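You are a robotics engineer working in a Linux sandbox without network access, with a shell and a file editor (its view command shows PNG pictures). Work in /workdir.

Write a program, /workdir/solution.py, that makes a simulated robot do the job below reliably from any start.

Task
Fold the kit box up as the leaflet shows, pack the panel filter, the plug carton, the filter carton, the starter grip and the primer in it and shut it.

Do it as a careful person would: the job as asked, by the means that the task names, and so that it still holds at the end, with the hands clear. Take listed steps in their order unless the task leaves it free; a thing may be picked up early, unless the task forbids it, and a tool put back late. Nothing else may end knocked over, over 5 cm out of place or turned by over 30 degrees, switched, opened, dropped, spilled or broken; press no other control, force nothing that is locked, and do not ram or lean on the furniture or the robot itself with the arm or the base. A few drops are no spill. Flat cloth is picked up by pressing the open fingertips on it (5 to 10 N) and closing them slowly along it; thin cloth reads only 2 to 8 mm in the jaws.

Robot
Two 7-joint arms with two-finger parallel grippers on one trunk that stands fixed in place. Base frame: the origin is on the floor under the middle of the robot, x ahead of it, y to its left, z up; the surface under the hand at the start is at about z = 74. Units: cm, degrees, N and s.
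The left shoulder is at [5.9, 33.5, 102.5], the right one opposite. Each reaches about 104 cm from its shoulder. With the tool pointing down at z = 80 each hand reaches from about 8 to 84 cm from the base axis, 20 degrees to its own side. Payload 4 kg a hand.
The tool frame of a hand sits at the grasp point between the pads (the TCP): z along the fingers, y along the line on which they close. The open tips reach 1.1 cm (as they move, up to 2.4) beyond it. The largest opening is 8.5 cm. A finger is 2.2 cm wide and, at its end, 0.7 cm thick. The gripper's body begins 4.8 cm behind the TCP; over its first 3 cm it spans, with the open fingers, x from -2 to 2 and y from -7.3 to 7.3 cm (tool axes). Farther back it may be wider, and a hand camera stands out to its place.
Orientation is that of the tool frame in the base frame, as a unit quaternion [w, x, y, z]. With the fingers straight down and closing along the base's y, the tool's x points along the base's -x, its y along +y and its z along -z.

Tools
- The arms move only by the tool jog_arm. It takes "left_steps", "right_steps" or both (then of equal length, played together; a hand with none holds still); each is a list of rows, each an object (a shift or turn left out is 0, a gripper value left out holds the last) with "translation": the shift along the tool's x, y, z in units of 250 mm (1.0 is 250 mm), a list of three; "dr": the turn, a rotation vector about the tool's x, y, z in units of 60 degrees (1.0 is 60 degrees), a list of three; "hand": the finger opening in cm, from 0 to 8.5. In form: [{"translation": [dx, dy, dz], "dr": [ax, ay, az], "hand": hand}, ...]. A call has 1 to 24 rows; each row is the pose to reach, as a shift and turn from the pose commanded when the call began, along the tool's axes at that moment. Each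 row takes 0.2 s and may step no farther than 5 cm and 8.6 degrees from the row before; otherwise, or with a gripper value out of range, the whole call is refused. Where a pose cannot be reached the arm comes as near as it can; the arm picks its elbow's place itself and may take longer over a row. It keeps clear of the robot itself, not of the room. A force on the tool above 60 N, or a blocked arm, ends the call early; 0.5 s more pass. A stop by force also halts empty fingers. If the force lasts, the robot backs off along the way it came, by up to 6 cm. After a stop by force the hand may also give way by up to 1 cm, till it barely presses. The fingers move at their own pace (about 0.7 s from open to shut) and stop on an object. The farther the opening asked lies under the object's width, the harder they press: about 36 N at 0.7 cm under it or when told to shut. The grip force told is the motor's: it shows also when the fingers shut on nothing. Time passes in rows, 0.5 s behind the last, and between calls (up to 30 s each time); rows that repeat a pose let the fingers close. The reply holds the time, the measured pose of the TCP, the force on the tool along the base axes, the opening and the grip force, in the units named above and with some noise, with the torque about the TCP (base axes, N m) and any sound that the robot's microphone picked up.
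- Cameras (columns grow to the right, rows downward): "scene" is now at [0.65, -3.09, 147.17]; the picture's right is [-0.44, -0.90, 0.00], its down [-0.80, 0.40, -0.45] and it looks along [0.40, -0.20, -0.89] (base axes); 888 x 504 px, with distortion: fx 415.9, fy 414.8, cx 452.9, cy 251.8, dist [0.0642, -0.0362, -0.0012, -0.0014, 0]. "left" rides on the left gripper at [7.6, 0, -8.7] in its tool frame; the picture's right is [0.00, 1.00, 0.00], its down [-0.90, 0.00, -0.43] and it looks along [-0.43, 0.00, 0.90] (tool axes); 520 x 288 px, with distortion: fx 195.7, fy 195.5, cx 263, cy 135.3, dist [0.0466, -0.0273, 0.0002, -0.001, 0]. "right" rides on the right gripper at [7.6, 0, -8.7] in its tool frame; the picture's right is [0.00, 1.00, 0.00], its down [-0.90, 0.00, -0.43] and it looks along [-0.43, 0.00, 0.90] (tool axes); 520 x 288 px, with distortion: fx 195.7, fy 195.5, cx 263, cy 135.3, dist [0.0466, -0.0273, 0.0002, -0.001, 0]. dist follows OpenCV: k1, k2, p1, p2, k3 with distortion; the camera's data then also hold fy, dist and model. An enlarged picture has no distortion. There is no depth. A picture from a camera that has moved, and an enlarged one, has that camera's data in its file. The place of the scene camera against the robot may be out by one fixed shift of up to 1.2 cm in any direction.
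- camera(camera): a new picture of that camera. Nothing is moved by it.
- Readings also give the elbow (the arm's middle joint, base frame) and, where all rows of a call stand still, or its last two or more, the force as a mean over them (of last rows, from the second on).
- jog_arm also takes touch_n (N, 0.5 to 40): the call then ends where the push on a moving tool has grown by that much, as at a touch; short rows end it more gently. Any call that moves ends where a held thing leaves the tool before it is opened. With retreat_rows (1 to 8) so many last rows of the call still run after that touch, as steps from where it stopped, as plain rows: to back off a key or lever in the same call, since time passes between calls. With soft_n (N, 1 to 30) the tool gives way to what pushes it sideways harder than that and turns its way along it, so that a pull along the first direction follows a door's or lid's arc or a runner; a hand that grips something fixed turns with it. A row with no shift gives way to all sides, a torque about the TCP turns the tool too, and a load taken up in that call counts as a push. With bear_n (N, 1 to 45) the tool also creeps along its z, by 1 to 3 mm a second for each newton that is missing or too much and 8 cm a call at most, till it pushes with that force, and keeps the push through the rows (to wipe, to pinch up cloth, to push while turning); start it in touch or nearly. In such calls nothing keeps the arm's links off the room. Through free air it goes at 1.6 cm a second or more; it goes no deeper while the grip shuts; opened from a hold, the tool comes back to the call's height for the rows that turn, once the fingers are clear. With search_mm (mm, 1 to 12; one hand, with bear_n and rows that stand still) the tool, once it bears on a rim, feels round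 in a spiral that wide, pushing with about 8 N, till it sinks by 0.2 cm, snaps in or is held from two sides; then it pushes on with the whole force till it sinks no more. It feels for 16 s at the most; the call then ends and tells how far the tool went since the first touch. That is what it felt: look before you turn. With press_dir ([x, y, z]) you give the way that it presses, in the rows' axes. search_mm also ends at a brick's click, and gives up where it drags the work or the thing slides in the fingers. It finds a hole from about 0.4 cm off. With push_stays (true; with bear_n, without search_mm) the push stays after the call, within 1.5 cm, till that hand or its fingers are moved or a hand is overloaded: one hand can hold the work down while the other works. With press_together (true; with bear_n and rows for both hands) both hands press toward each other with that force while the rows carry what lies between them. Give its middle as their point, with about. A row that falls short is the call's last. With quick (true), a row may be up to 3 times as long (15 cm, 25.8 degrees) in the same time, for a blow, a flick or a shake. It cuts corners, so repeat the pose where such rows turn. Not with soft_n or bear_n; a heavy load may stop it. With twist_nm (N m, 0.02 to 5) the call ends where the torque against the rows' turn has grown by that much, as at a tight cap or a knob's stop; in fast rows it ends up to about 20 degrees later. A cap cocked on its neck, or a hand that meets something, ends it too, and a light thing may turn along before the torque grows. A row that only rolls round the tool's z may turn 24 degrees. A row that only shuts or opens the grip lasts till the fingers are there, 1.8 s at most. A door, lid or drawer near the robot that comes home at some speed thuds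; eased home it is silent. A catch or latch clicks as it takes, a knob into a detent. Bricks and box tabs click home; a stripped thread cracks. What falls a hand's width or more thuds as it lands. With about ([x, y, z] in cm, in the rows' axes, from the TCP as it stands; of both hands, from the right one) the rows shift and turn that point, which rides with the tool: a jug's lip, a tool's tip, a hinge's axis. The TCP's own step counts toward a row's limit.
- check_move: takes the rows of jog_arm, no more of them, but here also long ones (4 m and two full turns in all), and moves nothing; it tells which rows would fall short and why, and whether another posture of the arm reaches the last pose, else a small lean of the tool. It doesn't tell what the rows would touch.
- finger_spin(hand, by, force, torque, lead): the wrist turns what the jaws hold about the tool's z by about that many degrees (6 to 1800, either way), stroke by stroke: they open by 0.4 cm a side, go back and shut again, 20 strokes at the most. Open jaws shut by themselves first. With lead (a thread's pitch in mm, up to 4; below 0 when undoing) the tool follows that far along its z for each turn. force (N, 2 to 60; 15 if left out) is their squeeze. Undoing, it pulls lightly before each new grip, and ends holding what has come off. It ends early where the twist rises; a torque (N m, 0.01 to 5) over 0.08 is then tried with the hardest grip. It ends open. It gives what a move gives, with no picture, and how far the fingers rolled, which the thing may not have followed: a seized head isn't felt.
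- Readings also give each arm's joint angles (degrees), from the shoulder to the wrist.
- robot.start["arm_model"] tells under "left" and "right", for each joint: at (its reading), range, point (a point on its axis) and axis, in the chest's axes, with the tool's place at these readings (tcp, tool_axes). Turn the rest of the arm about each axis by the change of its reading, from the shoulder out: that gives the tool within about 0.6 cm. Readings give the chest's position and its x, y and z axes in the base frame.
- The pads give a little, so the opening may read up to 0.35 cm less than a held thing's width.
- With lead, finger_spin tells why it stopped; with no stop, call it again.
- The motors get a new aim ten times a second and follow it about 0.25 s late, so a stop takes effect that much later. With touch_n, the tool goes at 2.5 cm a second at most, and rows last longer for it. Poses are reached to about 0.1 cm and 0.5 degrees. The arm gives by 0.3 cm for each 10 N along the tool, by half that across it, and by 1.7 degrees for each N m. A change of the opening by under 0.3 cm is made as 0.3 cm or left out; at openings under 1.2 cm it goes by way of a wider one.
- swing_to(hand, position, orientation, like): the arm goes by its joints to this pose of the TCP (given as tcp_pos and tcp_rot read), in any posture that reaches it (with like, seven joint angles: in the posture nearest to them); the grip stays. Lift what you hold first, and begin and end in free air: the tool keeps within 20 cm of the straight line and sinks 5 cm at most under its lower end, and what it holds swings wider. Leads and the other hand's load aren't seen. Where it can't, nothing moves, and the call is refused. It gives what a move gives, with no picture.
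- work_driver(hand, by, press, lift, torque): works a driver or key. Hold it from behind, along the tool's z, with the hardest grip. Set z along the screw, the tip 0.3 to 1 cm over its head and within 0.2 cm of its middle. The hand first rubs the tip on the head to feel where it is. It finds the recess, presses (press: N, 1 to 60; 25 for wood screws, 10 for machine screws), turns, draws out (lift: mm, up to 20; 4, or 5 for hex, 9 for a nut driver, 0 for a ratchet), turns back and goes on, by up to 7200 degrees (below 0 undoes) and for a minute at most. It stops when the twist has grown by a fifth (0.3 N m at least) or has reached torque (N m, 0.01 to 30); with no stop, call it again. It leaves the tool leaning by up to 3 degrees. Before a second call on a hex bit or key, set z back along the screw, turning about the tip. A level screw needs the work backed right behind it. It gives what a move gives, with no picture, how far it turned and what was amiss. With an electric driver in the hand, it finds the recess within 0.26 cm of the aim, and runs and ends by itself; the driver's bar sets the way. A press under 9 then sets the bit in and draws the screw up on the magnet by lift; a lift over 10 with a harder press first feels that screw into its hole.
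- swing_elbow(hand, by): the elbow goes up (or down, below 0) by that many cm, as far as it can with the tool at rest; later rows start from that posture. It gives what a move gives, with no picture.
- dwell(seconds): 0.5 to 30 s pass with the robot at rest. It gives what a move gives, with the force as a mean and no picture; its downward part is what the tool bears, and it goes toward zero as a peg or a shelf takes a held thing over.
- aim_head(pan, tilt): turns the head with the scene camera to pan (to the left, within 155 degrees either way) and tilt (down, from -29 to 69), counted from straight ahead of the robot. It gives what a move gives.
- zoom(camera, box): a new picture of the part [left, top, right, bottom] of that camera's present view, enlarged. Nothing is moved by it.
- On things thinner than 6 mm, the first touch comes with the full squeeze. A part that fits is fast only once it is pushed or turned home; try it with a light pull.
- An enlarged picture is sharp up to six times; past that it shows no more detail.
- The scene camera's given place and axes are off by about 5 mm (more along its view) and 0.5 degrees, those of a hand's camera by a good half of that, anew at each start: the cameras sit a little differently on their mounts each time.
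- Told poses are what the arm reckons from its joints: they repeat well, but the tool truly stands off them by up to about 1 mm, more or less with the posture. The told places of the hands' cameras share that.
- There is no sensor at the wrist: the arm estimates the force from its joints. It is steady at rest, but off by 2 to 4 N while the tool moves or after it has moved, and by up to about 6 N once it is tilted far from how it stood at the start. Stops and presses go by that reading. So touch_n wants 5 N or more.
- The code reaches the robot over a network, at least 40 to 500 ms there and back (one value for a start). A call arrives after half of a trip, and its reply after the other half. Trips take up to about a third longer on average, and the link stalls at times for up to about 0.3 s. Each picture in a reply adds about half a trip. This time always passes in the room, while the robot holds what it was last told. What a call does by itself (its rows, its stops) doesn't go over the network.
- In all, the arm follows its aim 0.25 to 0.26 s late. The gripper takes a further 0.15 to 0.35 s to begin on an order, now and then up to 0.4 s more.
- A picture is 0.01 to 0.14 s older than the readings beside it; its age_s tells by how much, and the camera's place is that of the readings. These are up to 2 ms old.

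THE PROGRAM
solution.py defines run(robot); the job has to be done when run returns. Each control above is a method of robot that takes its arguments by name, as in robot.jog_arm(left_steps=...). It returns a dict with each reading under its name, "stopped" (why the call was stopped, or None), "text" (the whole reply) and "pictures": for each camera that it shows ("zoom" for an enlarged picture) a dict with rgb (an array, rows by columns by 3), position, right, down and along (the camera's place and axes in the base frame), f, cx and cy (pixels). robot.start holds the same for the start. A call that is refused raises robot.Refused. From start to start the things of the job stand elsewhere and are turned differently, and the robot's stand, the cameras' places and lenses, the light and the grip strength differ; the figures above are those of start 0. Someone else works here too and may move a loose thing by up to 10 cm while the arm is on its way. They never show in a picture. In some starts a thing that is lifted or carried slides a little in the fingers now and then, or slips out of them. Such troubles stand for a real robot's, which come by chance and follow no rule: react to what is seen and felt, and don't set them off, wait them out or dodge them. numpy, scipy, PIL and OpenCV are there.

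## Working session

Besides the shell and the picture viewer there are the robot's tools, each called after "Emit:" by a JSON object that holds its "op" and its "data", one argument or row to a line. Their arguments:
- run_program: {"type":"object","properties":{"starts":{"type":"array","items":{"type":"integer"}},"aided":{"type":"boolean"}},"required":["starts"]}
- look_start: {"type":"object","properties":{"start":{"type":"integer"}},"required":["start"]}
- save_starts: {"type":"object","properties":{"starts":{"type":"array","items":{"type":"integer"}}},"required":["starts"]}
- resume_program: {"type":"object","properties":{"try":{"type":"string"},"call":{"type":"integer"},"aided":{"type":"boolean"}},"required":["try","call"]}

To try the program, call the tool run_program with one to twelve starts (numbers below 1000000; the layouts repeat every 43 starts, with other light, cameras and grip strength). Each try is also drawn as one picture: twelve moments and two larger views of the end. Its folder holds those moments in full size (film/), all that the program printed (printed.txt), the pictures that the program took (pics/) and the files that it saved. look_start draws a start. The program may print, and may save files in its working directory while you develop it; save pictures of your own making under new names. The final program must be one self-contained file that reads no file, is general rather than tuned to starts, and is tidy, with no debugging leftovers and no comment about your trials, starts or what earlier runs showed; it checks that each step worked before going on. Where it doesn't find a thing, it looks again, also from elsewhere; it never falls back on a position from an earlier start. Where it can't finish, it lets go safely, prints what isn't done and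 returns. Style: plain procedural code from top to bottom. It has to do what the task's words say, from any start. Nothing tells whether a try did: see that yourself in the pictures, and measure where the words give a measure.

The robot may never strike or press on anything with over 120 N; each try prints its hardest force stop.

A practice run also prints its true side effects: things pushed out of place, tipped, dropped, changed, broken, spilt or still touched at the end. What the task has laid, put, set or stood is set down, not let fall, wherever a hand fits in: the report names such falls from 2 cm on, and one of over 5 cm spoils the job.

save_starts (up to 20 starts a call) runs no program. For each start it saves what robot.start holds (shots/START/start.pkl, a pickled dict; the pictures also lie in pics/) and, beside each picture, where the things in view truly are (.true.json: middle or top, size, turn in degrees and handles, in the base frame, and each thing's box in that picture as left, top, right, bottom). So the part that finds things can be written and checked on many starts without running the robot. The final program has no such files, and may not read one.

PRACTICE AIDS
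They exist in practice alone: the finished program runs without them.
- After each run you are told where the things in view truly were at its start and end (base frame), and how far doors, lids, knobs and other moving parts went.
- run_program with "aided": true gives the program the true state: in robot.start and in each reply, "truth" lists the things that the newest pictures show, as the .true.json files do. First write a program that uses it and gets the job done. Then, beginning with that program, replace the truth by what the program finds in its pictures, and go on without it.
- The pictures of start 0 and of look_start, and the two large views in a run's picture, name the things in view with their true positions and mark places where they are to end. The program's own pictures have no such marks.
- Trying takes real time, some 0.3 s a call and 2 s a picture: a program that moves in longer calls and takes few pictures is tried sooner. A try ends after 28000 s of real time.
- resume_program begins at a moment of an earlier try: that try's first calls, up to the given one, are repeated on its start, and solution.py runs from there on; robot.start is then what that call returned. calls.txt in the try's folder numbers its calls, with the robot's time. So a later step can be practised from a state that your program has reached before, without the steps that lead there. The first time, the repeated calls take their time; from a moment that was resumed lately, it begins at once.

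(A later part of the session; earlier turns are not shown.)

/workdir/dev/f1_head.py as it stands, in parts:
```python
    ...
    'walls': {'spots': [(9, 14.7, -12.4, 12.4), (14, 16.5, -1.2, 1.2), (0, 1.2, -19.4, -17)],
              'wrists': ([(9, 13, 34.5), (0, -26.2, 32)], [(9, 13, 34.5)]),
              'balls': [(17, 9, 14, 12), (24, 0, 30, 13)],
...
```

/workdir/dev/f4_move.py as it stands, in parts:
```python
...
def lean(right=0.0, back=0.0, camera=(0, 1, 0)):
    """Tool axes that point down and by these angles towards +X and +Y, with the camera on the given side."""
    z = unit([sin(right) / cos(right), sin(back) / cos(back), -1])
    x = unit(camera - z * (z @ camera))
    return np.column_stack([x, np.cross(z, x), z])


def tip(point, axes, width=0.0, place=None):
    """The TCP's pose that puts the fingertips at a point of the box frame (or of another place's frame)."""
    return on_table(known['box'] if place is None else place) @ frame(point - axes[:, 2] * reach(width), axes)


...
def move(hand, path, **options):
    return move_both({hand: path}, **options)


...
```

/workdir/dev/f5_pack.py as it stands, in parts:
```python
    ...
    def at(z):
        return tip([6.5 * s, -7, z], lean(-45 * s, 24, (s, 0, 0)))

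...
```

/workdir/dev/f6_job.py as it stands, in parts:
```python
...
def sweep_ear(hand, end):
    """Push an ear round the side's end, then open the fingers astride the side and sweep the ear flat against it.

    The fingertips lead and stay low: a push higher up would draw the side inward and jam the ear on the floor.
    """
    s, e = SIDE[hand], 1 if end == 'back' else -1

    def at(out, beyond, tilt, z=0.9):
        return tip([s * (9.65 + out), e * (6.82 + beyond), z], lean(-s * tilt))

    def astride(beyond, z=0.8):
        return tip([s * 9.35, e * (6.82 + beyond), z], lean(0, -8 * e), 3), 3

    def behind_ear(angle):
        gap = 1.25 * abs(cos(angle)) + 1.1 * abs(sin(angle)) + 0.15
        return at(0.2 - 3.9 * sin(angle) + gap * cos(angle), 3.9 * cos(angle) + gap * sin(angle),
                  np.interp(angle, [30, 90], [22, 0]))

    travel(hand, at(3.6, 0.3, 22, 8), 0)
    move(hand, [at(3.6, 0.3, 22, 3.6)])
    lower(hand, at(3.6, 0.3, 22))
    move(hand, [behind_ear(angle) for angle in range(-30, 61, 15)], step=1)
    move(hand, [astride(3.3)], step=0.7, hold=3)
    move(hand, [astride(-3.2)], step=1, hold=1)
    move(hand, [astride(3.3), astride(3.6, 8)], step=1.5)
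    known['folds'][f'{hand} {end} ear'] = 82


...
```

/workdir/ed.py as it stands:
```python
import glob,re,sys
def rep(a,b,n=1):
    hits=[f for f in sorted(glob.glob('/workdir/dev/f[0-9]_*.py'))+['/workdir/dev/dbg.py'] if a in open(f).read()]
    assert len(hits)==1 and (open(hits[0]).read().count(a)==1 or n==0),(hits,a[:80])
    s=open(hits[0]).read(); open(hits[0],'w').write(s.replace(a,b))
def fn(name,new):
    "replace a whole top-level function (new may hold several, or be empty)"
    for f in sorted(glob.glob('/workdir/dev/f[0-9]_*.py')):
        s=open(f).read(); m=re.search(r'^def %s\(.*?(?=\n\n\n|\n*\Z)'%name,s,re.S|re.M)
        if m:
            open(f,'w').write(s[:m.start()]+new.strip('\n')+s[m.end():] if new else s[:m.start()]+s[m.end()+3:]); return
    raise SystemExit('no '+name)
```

```bash
cd /workdir; cut -c1-170 runs/098_start4321/log.txt | sed 's/\.0\b//g' | head -22; awk '$1>=86 && $1<=120' runs/095_start4321/joints.txt | sed 's/\.0\b//g' | cut -c1-150; grep PLACE runs/095_start4321/log.txt
```

```text
281 LOC [44, -6, -80.1] err[-0, -0, 0.1] yaw-0.1 | rs=89
282    . stow/park l[-58.6, 7.2, 20] F[1, 0, -1] w8.52/0 r[45.8, -11, 19.9] F[-1, 0, -1] w8.52/0
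283 PART panel filter scene err 0.01 2.7 tilt 90
283 GRASP panel filter ('right', [46.1, -4.3, 77.1], 167, [0, 0, -1], 4.8, 6.6)
284    . stow/park l[-58.7, 7.1, 20] F[1, 0, -1] w8.52/0
285    . topple/travel r[1.4, 2.6, 7.7] F[0, -1, -1] w0/31
286    . pick/topple r[1.3, 2.5, 3.8] F[-2, -0, -0] w0/31
287    . pick/topple r[-2.1, 2.3, 4.8] F[1, 1, -2] w0/30
288    . topple/look_again r[-2, 2.4, 16.2] F[-1, 0, -3] w8.52/0
290    . stow/park l[-58.6, 7.2, 20] F[-1, 1, -1] w8.52/0 r[45.8, -10.8, 20] F[-2, -1, -2] w8.52/0
291 LOC [44, -6, -80.1] err[-0, -0, 0.1] yaw-0.1 | rs=89
291 GRASP panel filter ('right', [45.4, -0.7, 77.1], 171, [0, 0, -1], 4.8, 5.6)
292    . pick/travel r[-5, 2.5, 10] F[-0, -2, -2] w8.52/0
293 GRASP panel filter ('right', [45.4, -0.8, 77.1], 170, [0, 0, -1], 4.8, 5.6)
294    . pick/travel r[-4.9, 2.3, 9.2] F[-1, 0, -1] w5.64/0
295    . pack/pick r[-4.9, 2.3, 5.9] F[-1, -1, -0] w5.64/0
296    . pack/pick r[-5, 2.3, 1.2] F[-1, 0, 0] w5.64/0
297    . pick/grip r[-4.9, 2.3, 1] F[-1, 1, 0] w4.8/18
298    . pack/pick r[-5, 2.4, 3.9] F[-2, -2, -3] w4.8/18
299 HELD panel filter True [0.1, 0, 0.1] 0
300 LOC [44, -6, -80.1] err[-0, -0, 0.1] yaw-0.1 | lbe=84 ls=89 bw=36 lfe=90 wt=75 iw=104 fw=90 rbe=84 lw=91
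301    . put/carry_to r[-5, -1.5, 6.8] F[-1, 0, -1] w4.8/18
86 sweep_ear/travel l [64, 13, 84] h186 j[2, 50, -12, 74, -15, 52, -6] e[38, 33, 130]
87 fold_ears/sweep_ear l [64, 13, 80] h186 j[2, 54, -13, 76, -15, 47, -4] e[40, 33, 128]
88 sweep_ear/lower l [64, 13, 77] h186 j[2, 56, -13, 76, -15, 44, -3] e[41, 33, 126]
89 fold_ears/sweep_ear l [68, 7, 77] h186 j[17, 62, -3, 56, -9, 58, -19] e[42, 23, 122]
90 fold_ears/sweep_ear l [68, 9, 77] h186 j[20, 73, 2, 31, -5, 84, -24] e[44, 20, 115]
91 fold_ears/sweep_ear l [62, 8, 77] h186 j[23, 62, 1, 56, -5, 70, -26] e[41, 19, 122]
92 fold_ears/sweep_ear l [69, 9, 84] h186 j[20, 70, 2, 23, -5, 94, -25] e[43, 20, 117]
93 fold_ears/park l [50, 22, 92] h186 j[16, 27, 2, 95, -1, 58, -19] e[25, 28, 140]
95 fold_ears/park r [55, -26, 92] h250 j[14, 32, 10, 88, -6, 61, -73] e[28, -28, 138]
96 pin_down/travel l [58, 2, 86] h276 j[18, 44, 4, 87, -47, 47, -79] e[34, 24, 133]
98 fold_ears/pin_down l [58, 2, 78] h276 j[16, 52, -1, 90, -52, 37, -70] e[38, 24, 128]
99 fold_ears/pin_down l [58, 2, 77] h276 j[15, 52, -1, 90, -53, 36, -68] e[38, 25, 128]
100 fold_ears/pin_down l [58, 2, 77] h276 j[15, 52, -2, 91, -53, 36, -67] e[38, 25, 128]
101 fold_ears/pin_down l [58, 2, 77] h275 j[14, 52, -3, 91, -54, 35, -66] e[38, 25, 128]
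102 fold_ears/pin_down l [58, 2, 77] h276 j[14, 52, -3, 91, -54, 35, -66] e[38, 25, 128]
104 sweep_ear/travel r [53, -17, 84] h174 j[-9, 41, -23, 96, -10, 44, 4] e[33, -38, 134]
105 fold_ears/sweep_ear r [53, -17, 80] h174 j[-8, 46, -22, 97, -10, 39, 6] e[36, -38, 132]
106 sweep_ear/lower r [53, -17, 77] h174 j[-8, 49, -22, 98, -10, 35, 7] e[37, -38, 130]
107 fold_ears/sweep_ear r [49, -11, 77] h174 j[14, 44, -10, 102, -6, 32, -10] e[34, -27, 133]
108 fold_ears/sweep_ear r [49, -12, 77] h174 j[30, 41, 4, 108, 1, 25, -22] e[30, -20, 134]
109 fold_ears/sweep_ear r [56, -11, 77] h174 j[26, 46, 3, 95, 1, 32, -19] e[33, -20, 132]
110 fold_ears/sweep_ear r [49, -12, 84] h174 j[30, 32, 4, 105, 1, 36, -22] e[26, -22, 138]
111 sweep_ear/travel r [67, -15, 84] h174 j[1, 56, -12, 61, -14, 64, 5] e[41, -33, 126]
112 fold_ears/sweep_ear r [67, -15, 80] h174 j[0, 59, -12, 62, -14, 60, 6] e[42, -33, 124]
113 sweep_ear/lower r [67, -15, 77] h174 j[0, 61, -12, 63, -14, 57, 8] e[43, -33, 123]
114 fold_ears/sweep_ear r [70, -9, 77] h174 j[15, 65, -4, 48, -8, 65, -7] e[43, -24, 120]
115 fold_ears/sweep_ear r [70, -10, 77] h174 j[19, 78, 2, 19, -3, 91, -13] e[45, -20, 111]
116 fold_ears/sweep_ear r [63, -11, 77] h174 j[21, 63, 1, 52, -3, 72, -13] e[41, -20, 121]
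117 fold_ears/sweep_ear r [70, -10, 84] h174 j[19, 79, 2, 3, -4, 106, -13] e[45, -20, 110]
118 fold_ears/park r [55, -26, 92] h174 j[19, 32, 18, 88, -11, 62, 8] e[28, -26, 138]
120 fold_ears/park l [50, 22, 92] h250 j[28, 28, 19, 96, -10, 58, -75] e[24, 24, 140]
18 PLACE [59.0, -1.6, -84.2] -> [59.0, -1.6, -84.2] [] edge 28.0
44 PLACE [58.8, -1.7, -84.2] -> [58.8, -1.7, -84.2] [] edge 28.0
70 PLACE [58.7, -1.6, -84.2] -> [58.7, -1.6, -84.2] [] edge 28.0
125 PLACE [58.3, -1.6, -84.2] -> [58.3, -1.6, -84.2] [] edge 28.0
177 PLACE [58.8, -1.4, -83.1] -> [41.0, -8.0, -85.0] [] edge 28.0
190 PLACE [41.0, -8.0, -84.9] -> [41.0, -8.0, -84.9] [] edge 28.0
267 PLACE [40.6, -7.7, -86.1] -> [44.0, -6.0, -80.0] [] edge 28.0
280 PLACE [44.0, -6.0, -80.0] -> [44.0, -6.0, -80.0] [] edge 28.0
```

```bash
cd /workdir; python3 - <<'E'
from ed import *
rep("""    def astride(beyond, z=0.8):
        return tip([s * 9.35, e * (6.82 + beyond), z], lean(0, -8 * e), 3), 3
""", """    def astride(beyond):
        return tip([s * 9.35, e * (6.82 + beyond), 0.8], lean(0, -8 * e), 3), 3
""")
rep("move(hand, [astride(3.3), astride(3.6, 8)], step=1.5)", "move(hand, [astride(3.3), at(-0.3, 3.6, 0, 8)], step=1.5)")
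rep("'wrists': ([(9, 13, 34.5), (0, -26.2, 32)], [(9, 13, 34.5)]),", "'wrists': ([(9, 14, 34.5), (0, -26.2, 32)], [(9, 14, 34.5)]),")
E
./mk tries=5
```

```text
(no output)
```

Emit:
{"op": "run_program", "data": {
  "starts": [236,237,215,216,219,227,232,235],
  "aided": true
}}

```text
start 236: the program ran to its end; ended at 855 s after 439 calls; force stops 0; side effects: none; picture: runs/099_start236/film.png
truly, at the start (base frame, cm): kit box middle [59.1, -1.6, 74.1], turned -84.0 degrees; panel filter middle [53.7, 25.7, 75.0], turned 40.0 degrees; kit box inside top [59.2, -1.6, 74.3], turned -84.0 degrees; plug carton middle [40.0, 33.4, 75.1], turned -102.0 degrees; filter carton middle [62.3, -25.0, 75.1], turned -154.0 degrees; starter grip middle [41.6, -36.2, 74.9], turned -108.0 degrees; primer middle [37.0, 7.9, 75.1], turned 61.0 degrees; kit box right front ear middle [50.6, -14.6, 74.1], turned to -0.0 degrees (shut 90.0, open 0.0); kit box right side middle [60.3, -13.7, 74.1], turned to 0.0 degrees (shut 90.0, open 0.0); kit box front wall middle [49.5, -2.6, 74.1], turned to -0.0 degrees (shut 90.0, open 0.0); kit box wall top middle [46.7, -2.9, 74.1], turned to -0.0 degrees (shut 90.0, open 0.0); kit box inner wall middle [44.0, -3.2, 74.1], turned to -0.0 degrees (shut 90.0, open 0.0); kit box left front ear middle [48.1, 9.4, 74.1], turned to -0.0 degrees (shut 90.0, open 0.0); kit box left side middle [57.8, 10.4, 74.1], turned to 0.0 degrees (shut 90.0, open 0.0); kit box right back ear middle [69.8, -12.7, 74.1], turned to 0.0 degrees (shut 90.0, open 0.0); kit box left back ear middle [67.4, 11.4, 74.1], turned to 0.0 degrees (shut 90.0, open 0.0)
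truly, at the end (base frame, cm): kit box middle [44.3, -5.5, 74.1], turned -78.0 degrees; panel filter middle [41.9, -1.0, 75.3], turned 11.0 degrees; kit box inside top [44.5, -5.5, 74.3], turned -78.0 degrees; plug carton middle [48.8, -8.3, 75.4], turned -78.0 degrees; filter carton middle [44.2, -11.6, 75.4], turned -168.0 degrees; starter grip middle [43.2, -6.6, 75.2], turned -169.0 degrees; primer middle [47.4, 0.3, 75.4], turned -166.0 degrees; kit box left side middle [42.3, 3.9, 76.6], turned to 89.6 degrees (shut 90.0, open 0.0); kit box left lid wing middle [42.8, 3.6, 77.0], turned to 89.8 degrees (shut 90.0, open 0.0); kit box right side middle [46.3, -15.0, 76.6], turned to 89.6 degrees (shut 90.0, open 0.0); kit box right lid wing middle [46.7, -14.4, 77.0], turned to 89.2 degrees (shut 90.0, open 0.0); kit box left front ear middle [36.2, -0.4, 76.6], turned to 89.6 degrees (shut 90.0, open 0.0); kit box left back ear middle [49.5, 2.7, 76.6], turned to 89.8 degrees (shut 90.0, open 0.0); kit box right back ear middle [52.4, -10.9, 76.6], turned to 89.8 degrees (shut 90.0, open 0.0); kit box wall top middle [37.6, -7.0, 79.1], turned to 74.1 degrees (shut 90.0, open 0.0); kit box lid middle [45.0, -5.4, 78.8], turned to 94.3 degrees (shut 90.0, open 0.0)
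truly, parts that move: kit box right front ear turns from 90 (shut) to 0 (open) degrees: -0 at the start, -30.5 to 158.5 on the way, 89.6 at the end; kit box right side turns from 90 (shut) to 0 (open) degrees: 0 at the start, 0 to 148 on the way, 89.6 at the end; kit box front wall turns from 90 (shut) to 0 (open) degrees: -0 at the start, -0.1 to 91.7 on the way, 89.7 at the end; kit box wall top turns from 90 (shut) to 0 (open) degrees: -0 at the start, -0 to 80.2 on the way, 74.1 at the end; kit box inner wall turns from 90 (shut) to 0 (open) degrees: -0 at the start, -0 to 143.1 on the way, 104.7 at the end; kit box left front ear turns from 90 (shut) to 0 (open) degrees: -0 at the start, -32.7 to 157.2 on the way, 89.6 at the end; kit box left side turns from 90 (shut) to 0 (open) degrees: 0 at the start, 0 to 148.5 on the way, 89.6 at the end; kit box right back ear turns from 90 (shut) to 0 (open) degrees: 0 at the start, -30.4 to 156.5 on the way, 89.8 at the end
361 Trouble on the way to pack the starter grip: the starter grip slipped out of the hand.
439 The kit box is folded, packed and shut.
439 end t=853

start 237: the program ran to its end; ended at 953 s after 499 calls; force stops 0; side effects: none; picture: runs/099_start237/film.png
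truly, at the start (base frame, cm): kit box middle [59.0, -6.1, 74.1], turned 95.0 degrees; panel filter middle [55.4, 29.9, 75.0], turned -156.0 degrees; kit box inside top [58.9, -6.1, 74.3], turned 95.0 degrees; plug carton middle [34.8, 15.2, 75.1], turned 26.0 degrees; filter carton middle [42.6, -27.6, 75.1], turned 56.0 degrees; starter grip middle [52.6, -28.5, 74.9], turned 95.0 degrees; primer middle [50.5, 22.2, 75.1], turned 140.0 degrees; kit box left back ear middle [50.5, -19.0, 74.1], turned to 0.0 degrees (shut 90.0, open 0.0); kit box left lid wing middle [41.0, -18.7, 74.1], turned to 0.0 degrees (shut 90.0, open 0.0); kit box left side middle [60.0, -18.2, 74.1], turned to 0.0 degrees (shut 90.0, open 0.0); kit box right back ear middle [48.5, 5.1, 74.1], turned to 0.0 degrees (shut 90.0, open 0.0); kit box right side middle [58.0, 5.9, 74.1], turned to 0.0 degrees (shut 90.0, open 0.0); kit box back wall middle [49.4, -6.9, 74.1], turned to -0.0 degrees (shut 90.0, open 0.0); kit box lid middle [40.4, -7.7, 74.1], turned to 0.0 degrees (shut 90.0, open 0.0); kit box right lid wing middle [39.2, 3.3, 74.1], turned to 0.0 degrees (shut 90.0, open 0.0); kit box right front ear middle [67.7, 6.7, 74.1], turned to -0.0 degrees (shut 90.0, open 0.0)
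truly, at the end (base frame, cm): kit box middle [43.4, -3.8, 74.1], turned -104.0 degrees; kit box inside top [43.5, -3.8, 74.3], turned -104.0 degrees; kit box right side middle [41.1, -13.2, 76.6], turned to 89.7 degrees (shut 90.0, open 0.0); kit box right lid wing middle [41.7, -12.8, 76.9], turned to 89.3 degrees (shut 90.0, open 0.0); kit box left side middle [45.7, 5.6, 76.6], turned to 89.7 degrees (shut 90.0, open 0.0); kit box left lid wing middle [46.0, 5.1, 76.9], turned to 89.1 degrees (shut 90.0, open 0.0); kit box right front ear middle [35.1, -8.7, 76.6], turned to 89.6 degrees (shut 90.0, open 0.0); kit box right back ear middle [48.4, -12.1, 76.6], turned to 89.8 degrees (shut 90.0, open 0.0); kit box left back ear middle [51.6, 1.3, 76.6], turned to 89.8 degrees (shut 90.0, open 0.0); kit box wall top middle [36.7, -2.1, 79.1], turned to 76.8 degrees (shut 90.0, open 0.0); kit box lid middle [44.1, -3.9, 78.7], turned to 95.1 degrees (shut 90.0, open 0.0); kit box inner wall middle [37.1, -2.2, 76.8], turned to 102.2 degrees (shut 90.0, open 0.0); kit box front wall middle [36.4, -2.1, 76.6], turned to 89.6 degrees (shut 90.0, open 0.0); kit box lid flap middle [37.5, -2.3, 76.4], turned to 84.7 degrees (shut 90.0, open 0.0); kit box back wall middle [50.4, -5.5, 76.6], turned to 87.6 degrees (shut 90.0, open 0.0)
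truly, parts that move: kit box left back ear turns from 90 (shut) to 0 (open) degrees: 0 at the start, -31 to 153.7 on the way, 89.8 at the end; kit box left lid wing turns from 90 (shut) to 0 (open) degrees: 0 at the start, 0 to 170.2 on the way, 89.1 at the end; kit box left side turns from 90 (shut) to 0 (open) degrees: 0 at the start, 0 to 148.1 on the way, 89.7 at the end; kit box right back ear turns from 90 (shut) to 0 (open) degrees: 0 at the start, -30.1 to 156.7 on the way, 89.8 at the end; kit box right side turns from 90 (shut) to 0 (open) degrees: 0 at the start, 0 to 147.9 on the way, 89.7 at the end; kit box back wall turns from 90 (shut) to 0 (open) degrees: -0 at the start, -0.2 to 90.5 on the way, 87.6 at the end; kit box lid turns from 90 (shut) to 0 (open) degrees: 0 at the start, 0 to 95.1 on the way, 95.1 at the end; kit box right lid wing turns from 90 (shut) to 0 (open) degrees: 0 at the start, 0 to 171.1 on the way, 89.3 at the end
369 Trouble on the way to pack the panel filter: the panel filter is not in the hand.
499 The kit box is folded, packed and shut.
499 end t=951

start 215: the program ran to its end; ended at 896 s after 424 calls; force stops 0; side effects: none; picture: runs/099_start215/film.png
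truly, at the start (base frame, cm): kit box middle [55.0, -4.2, 74.1], turned -86.0 degrees; panel filter middle [71.6, 16.7, 75.0], turned -123.0 degrees; kit box inside top [55.1, -4.2, 74.3], turned -86.0 degrees; plug carton middle [31.6, 13.5, 75.1], turned -118.0 degrees; filter carton middle [60.3, -26.2, 75.1], turned -30.0 degrees; starter grip middle [36.2, -39.3, 74.9], turned 13.0 degrees; primer middle [56.4, 20.5, 75.1], turned -22.0 degrees; kit box right front ear middle [46.0, -16.8, 74.1], turned to -0.0 degrees (shut 90.0, open 0.0); kit box right side middle [55.7, -16.3, 74.1], turned to 0.0 degrees (shut 90.0, open 0.0); kit box right back ear middle [65.2, -15.7, 74.1], turned to 0.0 degrees (shut 90.0, open 0.0); kit box front wall middle [45.3, -4.8, 74.1], turned to -0.0 degrees (shut 90.0, open 0.0); kit box wall top middle [42.6, -4.9, 74.1], turned to -0.0 degrees (shut 90.0, open 0.0); kit box left side middle [54.2, 7.9, 74.1], turned to 0.0 degrees (shut 90.0, open 0.0); kit box left front ear middle [44.5, 7.3, 74.1], turned to -0.0 degrees (shut 90.0, open 0.0); kit box inner wall middle [39.8, -5.1, 74.1], turned to -0.0 degrees (shut 90.0, open 0.0); kit box left back ear middle [63.8, 8.5, 74.1], turned to 0.0 degrees (shut 90.0, open 0.0)
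truly, at the end (base frame, cm): kit box middle [44.2, -4.2, 74.1], turned -102.0 degrees; kit box inside top [44.4, -4.2, 74.3], turned -102.0 degrees; kit box right side middle [42.3, -13.7, 76.6], turned to 89.5 degrees (shut 90.0, open 0.0); kit box left side middle [46.2, 5.3, 76.6], turned to 89.5 degrees (shut 90.0, open 0.0); kit box right lid wing middle [42.8, -13.3, 77.0], turned to 89.2 degrees (shut 90.0, open 0.0); kit box left lid wing middle [46.5, 4.7, 77.0], turned to 89.9 degrees (shut 90.0, open 0.0); kit box left front ear middle [38.9, 3.8, 76.6], turned to 89.6 degrees (shut 90.0, open 0.0); kit box right front ear middle [36.2, -9.4, 76.6], turned to 89.6 degrees (shut 90.0, open 0.0); kit box right back ear middle [49.5, -12.3, 76.6], turned to 89.8 degrees (shut 90.0, open 0.0); kit box left back ear middle [52.3, 1.2, 76.6], turned to 89.8 degrees (shut 90.0, open 0.0); kit box wall top middle [37.5, -2.8, 79.1], turned to 75.1 degrees (shut 90.0, open 0.0); kit box lid middle [44.9, -4.3, 78.9], turned to 94.0 degrees (shut 90.0, open 0.0); kit box inner wall middle [37.9, -2.9, 76.8], turned to 103.8 degrees (shut 90.0, open 0.0); kit box lid flap middle [38.3, -3.0, 76.7], turned to 85.8 degrees (shut 90.0, open 0.0); kit box front wall middle [37.2, -2.8, 76.6], turned to 89.6 degrees (shut 90.0, open 0.0); kit box back wall middle [51.4, -5.7, 76.6], turned to 87.5 degrees (shut 90.0, open 0.0)
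truly, parts that move: kit box right front ear turns from 90 (shut) to 0 (open) degrees: -0 at the start, -32.6 to 156.2 on the way, 89.6 at the end; kit box right side turns from 90 (shut) to 0 (open) degrees: 0 at the start, 0 to 148.6 on the way, 89.5 at the end; kit box right back ear turns from 90 (shut) to 0 (open) degrees: 0 at the start, -32.6 to 155.2 on the way, 89.8 at the end; kit box front wall turns from 90 (shut) to 0 (open) degrees: -0 at the start, -0 to 91.5 on the way, 89.6 at the end; kit box wall top turns from 90 (shut) to 0 (open) degrees: -0 at the start, -0 to 80.2 on the way, 75.1 at the end; kit box left side turns from 90 (shut) to 0 (open) degrees: 0 at the start, 0 to 148.7 on the way, 89.5 at the end; kit box left front ear turns from 90 (shut) to 0 (open) degrees: -0 at the start, -32.9 to 157.7 on the way, 89.6 at the end; kit box inner wall turns from 90 (shut) to 0 (open) degrees: -0 at the start, -0 to 139.1 on the way, 103.8 at the end
311 Trouble on the way to pack the plug carton: the plug carton is not in the hand.
424 The kit box is folded, packed and shut.
424 end t=894

start 216: the program ran to its end; ended at 872 s after 431 calls; force stops 0; side effects: none; picture: runs/099_start216/film.png
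truly, at the start (base frame, cm): kit box middle [46.1, 0.9, 74.1], turned -82.0 degrees; panel filter middle [51.6, 23.2, 75.0], turned 106.0 degrees; kit box inside top [46.3, 0.9, 74.3], turned -82.0 degrees; plug carton middle [74.6, 29.0, 75.1], turned -123.0 degrees; filter carton middle [54.5, -21.9, 75.1], turned -43.0 degrees; starter grip middle [35.8, -23.8, 74.9], turned -128.0 degrees; primer middle [44.3, 25.3, 75.1], turned -82.0 degrees; kit box left back ear middle [54.0, 14.1, 74.1], turned to 0.0 degrees (shut 90.0, open 0.0); kit box left side middle [44.5, 12.9, 74.1], turned to 0.0 degrees (shut 90.0, open 0.0); kit box right front ear middle [38.1, -12.4, 74.1], turned to -0.0 degrees (shut 90.0, open 0.0); kit box right side middle [47.7, -11.1, 74.1], turned to 0.0 degrees (shut 90.0, open 0.0); kit box left lid wing middle [63.5, 14.3, 74.1], turned to 0.0 degrees (shut 90.0, open 0.0); kit box left front ear middle [34.9, 11.6, 74.1], turned to -0.0 degrees (shut 90.0, open 0.0); kit box right back ear middle [57.2, -9.9, 74.1], turned to 0.0 degrees (shut 90.0, open 0.0); kit box front wall middle [36.6, -0.4, 74.1], turned to -0.0 degrees (shut 90.0, open 0.0); kit box wall top middle [33.8, -0.8, 74.1], turned to -0.0 degrees (shut 90.0, open 0.0)
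truly, at the end (base frame, cm): kit box middle [45.1, 9.8, 74.1], turned -78.0 degrees; panel filter middle [42.7, 14.3, 75.3], turned -168.0 degrees; kit box inside top [45.3, 9.8, 74.3], turned -78.0 degrees; plug carton middle [49.4, 6.9, 75.4], turned 103.0 degrees; filter carton middle [44.8, 3.7, 75.4], turned 12.0 degrees; starter grip middle [44.0, 8.5, 75.2], turned -168.0 degrees; primer middle [48.0, 15.4, 75.4], turned -99.0 degrees; kit box left side middle [43.0, 19.2, 76.6], turned to 89.5 degrees (shut 90.0, open 0.0); kit box right side middle [47.2, 0.3, 76.6], turned to 89.5 degrees (shut 90.0, open 0.0); kit box left lid wing middle [43.6, 18.9, 77.0], turned to 89.5 degrees (shut 90.0, open 0.0); kit box right lid wing middle [47.6, 0.9, 77.0], turned to 89.9 degrees (shut 90.0, open 0.0); kit box right front ear middle [39.9, 1.7, 76.6], turned to 89.6 degrees (shut 90.0, open 0.0); kit box left front ear middle [37.0, 14.9, 76.6], turned to 89.6 degrees (shut 90.0, open 0.0); kit box left back ear middle [50.3, 18.0, 76.6], turned to 89.8 degrees (shut 90.0, open 0.0); kit box right back ear middle [53.3, 4.5, 76.6], turned to 89.8 degrees (shut 90.0, open 0.0); kit box wall top middle [38.4, 8.3, 79.1], turned to 75.6 degrees (shut 90.0, open 0.0)
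truly, parts that move: kit box left back ear turns from 90 (shut) to 0 (open) degrees: 0 at the start, -40.2 to 156.7 on the way, 89.8 at the end; kit box left side turns from 90 (shut) to 0 (open) degrees: 0 at the start, 0 to 150.7 on the way, 89.5 at the end; kit box right front ear turns from 90 (shut) to 0 (open) degrees: -0 at the start, -36.6 to 156 on the way, 89.6 at the end; kit box right side turns from 90 (shut) to 0 (open) degrees: 0 at the start, 0 to 149.6 on the way, 89.5 at the end; kit box left lid wing turns from 90 (shut) to 0 (open) degrees: 0 at the start, 0 to 171.4 on the way, 89.5 at the end; kit box left front ear turns from 90 (shut) to 0 (open) degrees: -0 at the start, -40.3 to 157.5 on the way, 89.6 at the end; kit box right back ear turns from 90 (shut) to 0 (open) degrees: 0 at the start, -36.5 to 155.6 on the way, 89.8 at the end; kit box front wall turns from 90 (shut) to 0 (open) degrees: -0 at the start, -0 to 91.6 on the way, 89.6 at the end
431 The kit box is folded, packed and shut.
431 end t=869

start 219: the program ran to its end; ended at 900 s after 440 calls; force stops 0; side effects: none; picture: runs/099_start219/film.png
truly, at the start (base frame, cm): kit box middle [42.8, 16.9, 74.1], turned -103.0 degrees; panel filter middle [47.4, 37.5, 75.0], turned -94.0 degrees; kit box inside top [42.9, 16.9, 74.3], turned -103.0 degrees; plug carton middle [35.9, 37.9, 75.1], turned 20.0 degrees; filter carton middle [32.8, -19.3, 75.1], turned 25.0 degrees; starter grip middle [47.7, -16.7, 74.9], turned -161.0 degrees; primer middle [76.7, 19.6, 75.1], turned 24.0 degrees; kit box right side middle [40.0, 5.1, 74.1], turned to 0.0 degrees (shut 90.0, open 0.0); kit box left back ear middle [54.9, 26.5, 74.1], turned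 to 0.0 degrees (shut 90.0, open 0.0); kit box left side middle [45.6, 28.7, 74.1], turned to 0.0 degrees (shut 90.0, open 0.0); kit box right front ear middle [30.5, 7.4, 74.1], turned to -0.0 degrees (shut 90.0, open 0.0); kit box right back ear middle [49.3, 3.0, 74.1], turned to 0.0 degrees (shut 90.0, open 0.0); kit box left lid wing middle [63.8, 23.3, 74.1], turned to 0.0 degrees (shut 90.0, open 0.0); kit box left front ear middle [36.1, 31.0, 74.1], turned to -0.0 degrees (shut 90.0, open 0.0); kit box back wall middle [52.1, 14.7, 74.1], turned to -0.0 degrees (shut 90.0, open 0.0); kit box right lid wing middle [58.7, 1.8, 74.1], turned to 0.0 degrees (shut 90.0, open 0.0)
truly, at the end (base frame, cm): kit box middle [44.5, 14.1, 74.1], turned -98.0 degrees; panel filter middle [43.8, 19.4, 75.3], turned -9.0 degrees; kit box inside top [44.7, 14.1, 74.3], turned -98.0 degrees; plug carton middle [47.6, 9.8, 75.4], turned -98.0 degrees; filter carton middle [42.2, 8.5, 75.4], turned -8.0 degrees; starter grip middle [42.8, 13.4, 75.2], turned 172.0 degrees; primer middle [49.2, 18.5, 75.4], turned 16.0 degrees; kit box left side middle [45.8, 23.7, 76.6], turned to 89.5 degrees (shut 90.0, open 0.0); kit box left lid wing middle [46.2, 23.2, 77.0], turned to 89.4 degrees (shut 90.0, open 0.0); kit box right side middle [43.2, 4.5, 76.6], turned to 89.5 degrees (shut 90.0, open 0.0); kit box right lid wing middle [43.7, 4.9, 77.0], turned to 89.2 degrees (shut 90.0, open 0.0); kit box right front ear middle [36.8, 8.3, 76.6], turned to 89.6 degrees (shut 90.0, open 0.0); kit box left back ear middle [52.2, 20.0, 76.6], turned to 89.8 degrees (shut 90.0, open 0.0); kit box right back ear middle [50.3, 6.3, 76.6], turned to 89.8 degrees (shut 90.0, open 0.0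); kit box wall top middle [37.7, 15.0, 79.1], turned to 76.1 degrees (shut 90.0, open 0.0); kit box lid middle [45.2, 14.0, 78.8], turned to 94.3 degrees (shut 90.0, open 0.0)
truly, parts that move: kit box right side turns from 90 (shut) to 0 (open) degrees: 0 at the start, 0 to 148.7 on the way, 89.5 at the end; kit box left back ear turns from 90 (shut) to 0 (open) degrees: 0 at the start, -37.4 to 156.1 on the way, 89.8 at the end; kit box left side turns from 90 (shut) to 0 (open) degrees: 0 at the start, 0 to 149.9 on the way, 89.5 at the end; kit box right front ear turns from 90 (shut) to 0 (open) degrees: -0 at the start, -33.3 to 157.2 on the way, 89.6 at the end; kit box right back ear turns from 90 (shut) to 0 (open) degrees: 0 at the start, -33.3 to 156.4 on the way, 89.8 at the end; kit box left lid wing turns from 90 (shut) to 0 (open) degrees: 0 at the start, 0 to 171 on the way, 89.4 at the end; kit box left front ear turns from 90 (shut) to 0 (open) degrees: -0 at the start, -37.4 to 157.7 on the way, 89.8 at the end; kit box back wall turns from 90 (shut) to 0 (open) degrees: -0 at the start, -0 to 90.5 on the way, 86.8 at the end
440 The kit box is folded, packed and shut.
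440 end t=897

start 227: the program ran to its end; ended at 829 s after 410 calls; force stops 0; side effects: none; picture: runs/099_start227/film.png
truly, at the start (base frame, cm): kit box middle [45.2, 2.3, 74.1], turned -83.0 degrees; panel filter middle [39.1, 22.9, 75.0], turned -10.0 degrees; kit box inside top [45.4, 2.3, 74.3], turned -83.0 degrees; plug carton middle [49.2, 23.7, 75.1], turned -154.0 degrees; filter carton middle [32.0, -24.6, 75.1], turned -98.0 degrees; starter grip middle [69.1, -19.1, 74.9], turned 153.0 degrees; primer middle [29.1, 26.6, 75.1], turned 40.0 degrees; kit box right side middle [46.6, -9.7, 74.1], turned to 0.0 degrees (shut 90.0, open 0.0); kit box right back ear middle [56.1, -8.6, 74.1], turned to 0.0 degrees (shut 90.0, open 0.0); kit box right front ear middle [37.0, -10.9, 74.1], turned to -0.0 degrees (shut 90.0, open 0.0); kit box right lid wing middle [65.4, -6.4, 74.1], turned to 0.0 degrees (shut 90.0, open 0.0); kit box back wall middle [54.8, 3.4, 74.1], turned to -0.0 degrees (shut 90.0, open 0.0); kit box left side middle [43.8, 14.3, 74.1], turned to 0.0 degrees (shut 90.0, open 0.0); kit box left back ear middle [53.3, 15.4, 74.1], turned to 0.0 degrees (shut 90.0, open 0.0); kit box front wall middle [35.6, 1.2, 74.1], turned to -0.0 degrees (shut 90.0, open 0.0); kit box left front ear middle [34.1, 13.2, 74.1], turned to -0.0 degrees (shut 90.0, open 0.0)
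truly, at the end (base frame, cm): kit box middle [44.6, 6.2, 74.1], turned -78.0 degrees; panel filter middle [42.2, 10.8, 75.3], turned 12.0 degrees; kit box inside top [44.7, 6.3, 74.3], turned -78.0 degrees; plug carton middle [49.1, 3.5, 75.4], turned 102.0 degrees; filter carton middle [44.5, 0.2, 75.4], turned -168.0 degrees; starter grip middle [43.4, 5.2, 75.2], turned -168.0 degrees; primer middle [47.6, 12.0, 75.4], turned 52.0 degrees; kit box left side middle [42.5, 15.7, 76.6], turned to 89.6 degrees (shut 90.0, open 0.0); kit box left lid wing middle [43.1, 15.3, 77.0], turned to 90.1 degrees (shut 90.0, open 0.0); kit box right side middle [46.6, -3.2, 76.6], turned to 89.6 degrees (shut 90.0, open 0.0); kit box right lid wing middle [47.0, -2.7, 77.0], turned to 89.0 degrees (shut 90.0, open 0.0); kit box right front ear middle [39.3, -1.8, 76.6], turned to 89.6 degrees (shut 90.0, open 0.0); kit box left front ear middle [36.5, 11.4, 76.6], turned to 89.6 degrees (shut 90.0, open 0.0); kit box left back ear middle [49.8, 14.4, 76.6], turned to 89.8 degrees (shut 90.0, open 0.0); kit box right back ear middle [52.7, 0.9, 76.6], turned to 89.7 degrees (shut 90.0, open 0.0); kit box wall top middle [37.9, 4.8, 79.1], turned to 77.3 degrees (shut 90.0, open 0.0)
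truly, parts that move: kit box right side turns from 90 (shut) to 0 (open) degrees: 0 at the start, 0 to 148.9 on the way, 89.6 at the end; kit box right back ear turns from 90 (shut) to 0 (open) degrees: 0 at the start, -34 to 155.6 on the way, 89.7 at the end; kit box right front ear turns from 90 (shut) to 0 (open) degrees: -0 at the start, -34.1 to 158 on the way, 89.6 at the end; kit box right lid wing turns from 90 (shut) to 0 (open) degrees: 0 at the start, 0 to 169.2 on the way, 89 at the end; kit box back wall turns from 90 (shut) to 0 (open) degrees: -0 at the start, -0.1 to 90.5 on the way, 86.5 at the end; kit box left side turns from 90 (shut) to 0 (open) degrees: 0 at the start, 0 to 149.8 on the way, 89.6 at the end; kit box left back ear turns from 90 (shut) to 0 (open) degrees: 0 at the start, -37.2 to 155.5 on the way, 89.8 at the end; kit box front wall turns from 90 (shut) to 0 (open) degrees: -0 at the start, -0.1 to 91.4 on the way, 89.6 at the end
410 The kit box is folded, packed and shut.
410 end t=827

start 232: the program ran to its end; ended at 847 s after 422 calls; force stops 0; side effects: none; picture: runs/099_start232/film.png
truly, at the start (base frame, cm): kit box middle [53.1, 10.1, 74.1], turned -109.0 degrees; panel filter middle [38.3, -9.4, 75.0], turned -29.0 degrees; kit box inside top [53.3, 10.0, 74.3], turned -109.0 degrees; plug carton middle [72.1, 25.9, 75.1], turned -93.0 degrees; filter carton middle [54.0, -25.7, 75.1], turned -153.0 degrees; starter grip middle [48.9, -11.8, 74.9], turned -92.0 degrees; primer middle [57.8, 31.8, 75.1], turned -180.0 degrees; kit box wall top middle [41.4, 14.1, 74.1], turned to -0.0 degrees (shut 90.0, open 0.0); kit box inner wall middle [38.8, 14.9, 74.1], turned to -0.0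 degrees (shut 90.0, open 0.0); kit box front wall middle [44.0, 13.2, 74.1], turned to -0.0 degrees (shut 90.0, open 0.0); kit box right back ear middle [58.3, -4.4, 74.1], turned to 0.0 degrees (shut 90.0, open 0.0); kit box left front ear middle [47.8, 24.7, 74.1], turned to -0.0 degrees (shut 90.0, open 0.0); kit box right side middle [49.3, -1.4, 74.1], turned to 0.0 degrees (shut 90.0, open 0.0); kit box right lid wing middle [67.6, -6.5, 74.1], turned to 0.0 degrees (shut 90.0, open 0.0); kit box left side middle [57.0, 21.6, 74.1], turned to 0.0 degrees (shut 90.0, open 0.0); kit box right front ear middle [40.0, 1.7, 74.1], turned to -0.0 degrees (shut 90.0, open 0.0)
truly, at the end (base frame, cm): kit box middle [44.2, 9.9, 74.1], turned -102.0 degrees; kit box inside top [44.4, 9.9, 74.3], turned -102.0 degrees; kit box right side middle [42.2, 0.5, 76.6], turned to 89.5 degrees (shut 90.0, open 0.0); kit box right lid wing middle [42.7, 0.8, 77.0], turned to 89.1 degrees (shut 90.0, open 0.0); kit box left side middle [46.3, 19.4, 76.6], turned to 89.5 degrees (shut 90.0, open 0.0); kit box left lid wing middle [46.7, 18.8, 77.0], turned to 89.6 degrees (shut 90.0, open 0.0); kit box right front ear middle [36.1, 4.8, 76.6], turned to 89.6 degrees (shut 90.0, open 0.0); kit box right back ear middle [49.4, 1.7, 76.6], turned to 89.6 degrees (shut 90.0, open 0.0); kit box left back ear middle [52.4, 15.2, 76.6], turned to 89.8 degrees (shut 90.0, open 0.0); kit box wall top middle [37.6, 11.4, 79.1], turned to 74.7 degrees (shut 90.0, open 0.0); kit box lid middle [44.9, 9.8, 78.9], turned to 94.0 degrees (shut 90.0, open 0.0); kit box inner wall middle [37.9, 11.3, 76.8], turned to 104.2 degrees (shut 90.0, open 0.0); kit box lid flap middle [38.4, 11.2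, 76.7], turned to 85.7 degrees (shut 90.0, open 0.0); kit box front wall middle [37.2, 11.5, 76.6], turned to 89.6 degrees (shut 90.0, open 0.0); kit box back wall middle [51.3, 8.3, 76.6], turned to 87.5 degrees (shut 90.0, open 0.0)
truly, parts that move: kit box wall top turns from 90 (shut) to 0 (open) degrees: -0 at the start, -10.3 to 79.6 on the way, 74.7 at the end; kit box inner wall turns from 90 (shut) to 0 (open) degrees: -0 at the start, -0 to 143.1 on the way, 104.2 at the end; kit box front wall turns from 90 (shut) to 0 (open) degrees: -0 at the start, -0.1 to 90.6 on the way, 89.6 at the end; kit box right back ear turns from 90 (shut) to 0 (open) degrees: 0 at the start, -30.9 to 156.8 on the way, 89.6 at the end; kit box left front ear turns from 90 (shut) to 0 (open) degrees: -0 at the start, -32.1 to 158.5 on the way, 89.6 at the end; kit box right side turns from 90 (shut) to 0 (open) degrees: 0 at the start, 0 to 148.1 on the way, 89.5 at the end; kit box right lid wing turns from 90 (shut) to 0 (open) degrees: 0 at the start, 0 to 170.4 on the way, 89.1 at the end; kit box left side turns from 90 (shut) to 0 (open) degrees: 0 at the start, 0 to 148.4 on the way, 89.5 at the end
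422 The kit box is folded, packed and shut.
422 end t=845

start 235: the program ran to its end; ended at 822 s after 424 calls; force stops 0; side effects: none; picture: runs/099_start235/film.png
truly, at the start (base frame, cm): kit box middle [41.5, 2.9, 74.1], turned -122.0 degrees; panel filter middle [63.0, 21.2, 75.0], turned 12.0 degrees; kit box inside top [41.6, 2.8, 74.3], turned -122.0 degrees; plug carton middle [42.8, 28.6, 75.1], turned 130.0 degrees; filter carton middle [46.3, -37.5, 75.1], turned 91.0 degrees; starter grip middle [31.6, -32.6, 74.9], turned 34.0 degrees; primer middle [32.2, 26.9, 75.1], turned 44.0 degrees; kit box right lid wing middle [51.6, -16.6, 74.1], turned to 0.0 degrees (shut 90.0, open 0.0); kit box right back ear middle [43.1, -12.4, 74.1], turned to 0.0 degrees (shut 90.0, open 0.0); kit box lid middle [57.3, -7.1, 74.1], turned to -0.0 degrees (shut 90.0, open 0.0); kit box left side middle [48.0, 13.2, 74.1], turned to 0.0 degrees (shut 90.0, open 0.0); kit box lid flap middle [64.6, -11.8, 74.1], turned to 0.0 degrees (shut 90.0, open 0.0); kit box left front ear middle [39.8, 18.4, 74.1], turned to -0.0 degrees (shut 90.0, open 0.0); kit box back wall middle [49.6, -2.2, 74.1], turned to -0.0 degrees (shut 90.0, open 0.0); kit box left back ear middle [56.1, 8.0, 74.1], turned to 0.0 degrees (shut 90.0, open 0.0); kit box right side middle [35.0, -7.3, 74.1], turned to 0.0 degrees (shut 90.0, open 0.0)
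truly, at the end (base frame, cm): kit box middle [45.1, 1.9, 74.1], turned -101.0 degrees; kit box inside top [45.3, 1.9, 74.3], turned -101.0 degrees; kit box right side middle [43.2, -7.6, 76.6], turned to 89.5 degrees (shut 90.0, open 0.0); kit box left side middle [47.0, 11.4, 76.6], turned to 89.5 degrees (shut 90.0, open 0.0); kit box right lid wing middle [43.7, -7.2, 77.0], turned to 89.2 degrees (shut 90.0, open 0.0); kit box left lid wing middle [47.4, 10.8, 77.0], turned to 89.2 degrees (shut 90.0, open 0.0); kit box left front ear middle [39.7, 9.9, 76.6], turned to 89.6 degrees (shut 90.0, open 0.0); kit box right front ear middle [37.1, -3.4, 76.6], turned to 89.6 degrees (shut 90.0, open 0.0); kit box right back ear middle [50.4, -6.2, 76.6], turned to 89.8 degrees (shut 90.0, open 0.0); kit box left back ear middle [53.2, 7.3, 76.6], turned to 89.8 degrees (shut 90.0, open 0.0); kit box wall top middle [38.4, 3.3, 79.1], turned to 74.6 degrees (shut 90.0, open 0.0); kit box lid middle [45.8, 1.8, 78.9], turned to 94.0 degrees (shut 90.0, open 0.0); kit box inner wall middle [38.8, 3.2, 76.8], turned to 104.2 degrees (shut 90.0, open 0.0); kit box lid flap middle [39.2, 3.1, 76.7], turned to 85.7 degrees (shut 90.0, open 0.0); kit box front wall middle [38.1, 3.3, 76.6], turned to 89.7 degrees (shut 90.0, open 0.0); kit box back wall middle [52.2, 0.5, 76.6], turned to 87.5 degrees (shut 90.0, open 0.0)
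truly, parts that move: kit box right lid wing turns from 90 (shut) to 0 (open) degrees: 0 at the start, 0 to 170.3 on the way, 89.2 at the end; kit box right back ear turns from 90 (shut) to 0 (open) degrees: 0 at the start, -30.7 to 157.3 on the way, 89.8 at the end; kit box lid turns from 90 (shut) to 0 (open) degrees: -0 at the start, -0 to 94 on the way, 94 at the end; kit box left side turns from 90 (shut) to 0 (open) degrees: 0 at the start, 0 to 149.4 on the way, 89.5 at the end; kit box lid flap turns from 90 (shut) to 0 (open) degrees: 0 at the start, 0 to 107.4 on the way, 85.7 at the end; kit box left front ear turns from 90 (shut) to 0 (open) degrees: -0 at the start, -35.6 to 155.4 on the way, 89.6 at the end; kit box back wall turns from 90 (shut) to 0 (open) degrees: -0 at the start, -0.2 to 90.5 on the way, 87.5 at the end; kit box left back ear turns from 90 (shut) to 0 (open) degrees: 0 at the start, -35.6 to 155 on the way, 89.8 at the end
424 The kit box is folded, packed and shut.
424 end t=820
```

```bash
cd /workdir; for d in runs/099*; do echo "## $d"; grep -h "ANG flap\|TXT\|Trouble" $d/log.txt | grep -v "click\|force on the tool changed" | cut -c1-150; n=$(grep "STEP 12" $d/log.txt | head -1 | cut -d' ' -f1); awk -v n=$n '$1>=n && /LOC/' $d/log.txt | grep -o " l=[0-9]*\| f=[0-9]*" | tr '\n' ' '; echo; done
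```

```text
## runs/099_start215
160   TXT stopped in row 14 (right hand): the held thing left the tool; the commanded pose is now the measured one
257 ANG flap 50 true 54.2 scene:[30] right:[50]
311 PRINT Trouble on the way to pack the plug carton: the plug carton is not in the hand.
 l=59  f=54 
## runs/099_start216
194   TXT stopped in row 14 (left hand): the held thing left the tool; the commanded pose is now the measured one
292 ANG flap 42 true 53.0 scene:[34] left:[42]
 l=58  f=53 
## runs/099_start219
173   TXT stopped in row 13 (left hand): the held thing left the tool; the commanded pose is now the measured one
271 ANG flap 48 true 54.2 scene:[56] left:[48]
 l=58  f=54  l=94 
## runs/099_start227
175   TXT stopped in row 13 (right hand): the held thing left the tool; the commanded pose is now the measured one
274 ANG flap 42 true 53.2 scene:[56] left:[42]
 l=58  f=54 
## runs/099_start232
272 ANG flap 44 true 52.4 scene:[58] left:[44]
 l=59  f=53  l=94 
## runs/099_start235
175   TXT stopped in row 15 (left hand): the held thing left the tool; the commanded pose is now the measured one
274 ANG flap 48 true 53.8 scene:[56] right:[48]
 l=59  f=54 
## runs/099_start236
173   TXT stopped in row 13 (right hand): the held thing left the tool; the commanded pose is now the measured one
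273 ANG flap 50 true 52.4 scene:[56] right:[50]
361   TXT stopped in row 10 (right hand): the held thing left the tool; the commanded pose is now the measured one
361 PRINT Trouble on the way to pack the starter grip: the starter grip slipped out of the hand.
 l=57  f=52  l=94 
## runs/099_start237
242   TXT stopped in row 15 (left hand): the held thing left the tool; the commanded pose is now the measured one
340 ANG flap 48 true 52.5 scene:[34] right:[48]
369 PRINT Trouble on the way to pack the panel filter: the panel filter is not in the hand.
 l=58  f=52  l=95 
```

```bash
cd /workdir && ./mk final && wc -l solution.py && awk 'length>120' solution.py | head && python3 -c "import ast;ast.parse(open('solution.py').read())" && grep -n "truth\|open(\|pickle\|print(" solution.py | head -30
```

```text
1868 solution.py
1855:                print(f'Trouble on the way to {what}: {trouble}.')
1859:                    print(f'Trouble letting go: {trouble}.')
1861:            print('Not done: ' + '; '.join(what for what, _ in steps[number:]) + '.')
1863:    print('The kit box is folded, packed and shut.')
```

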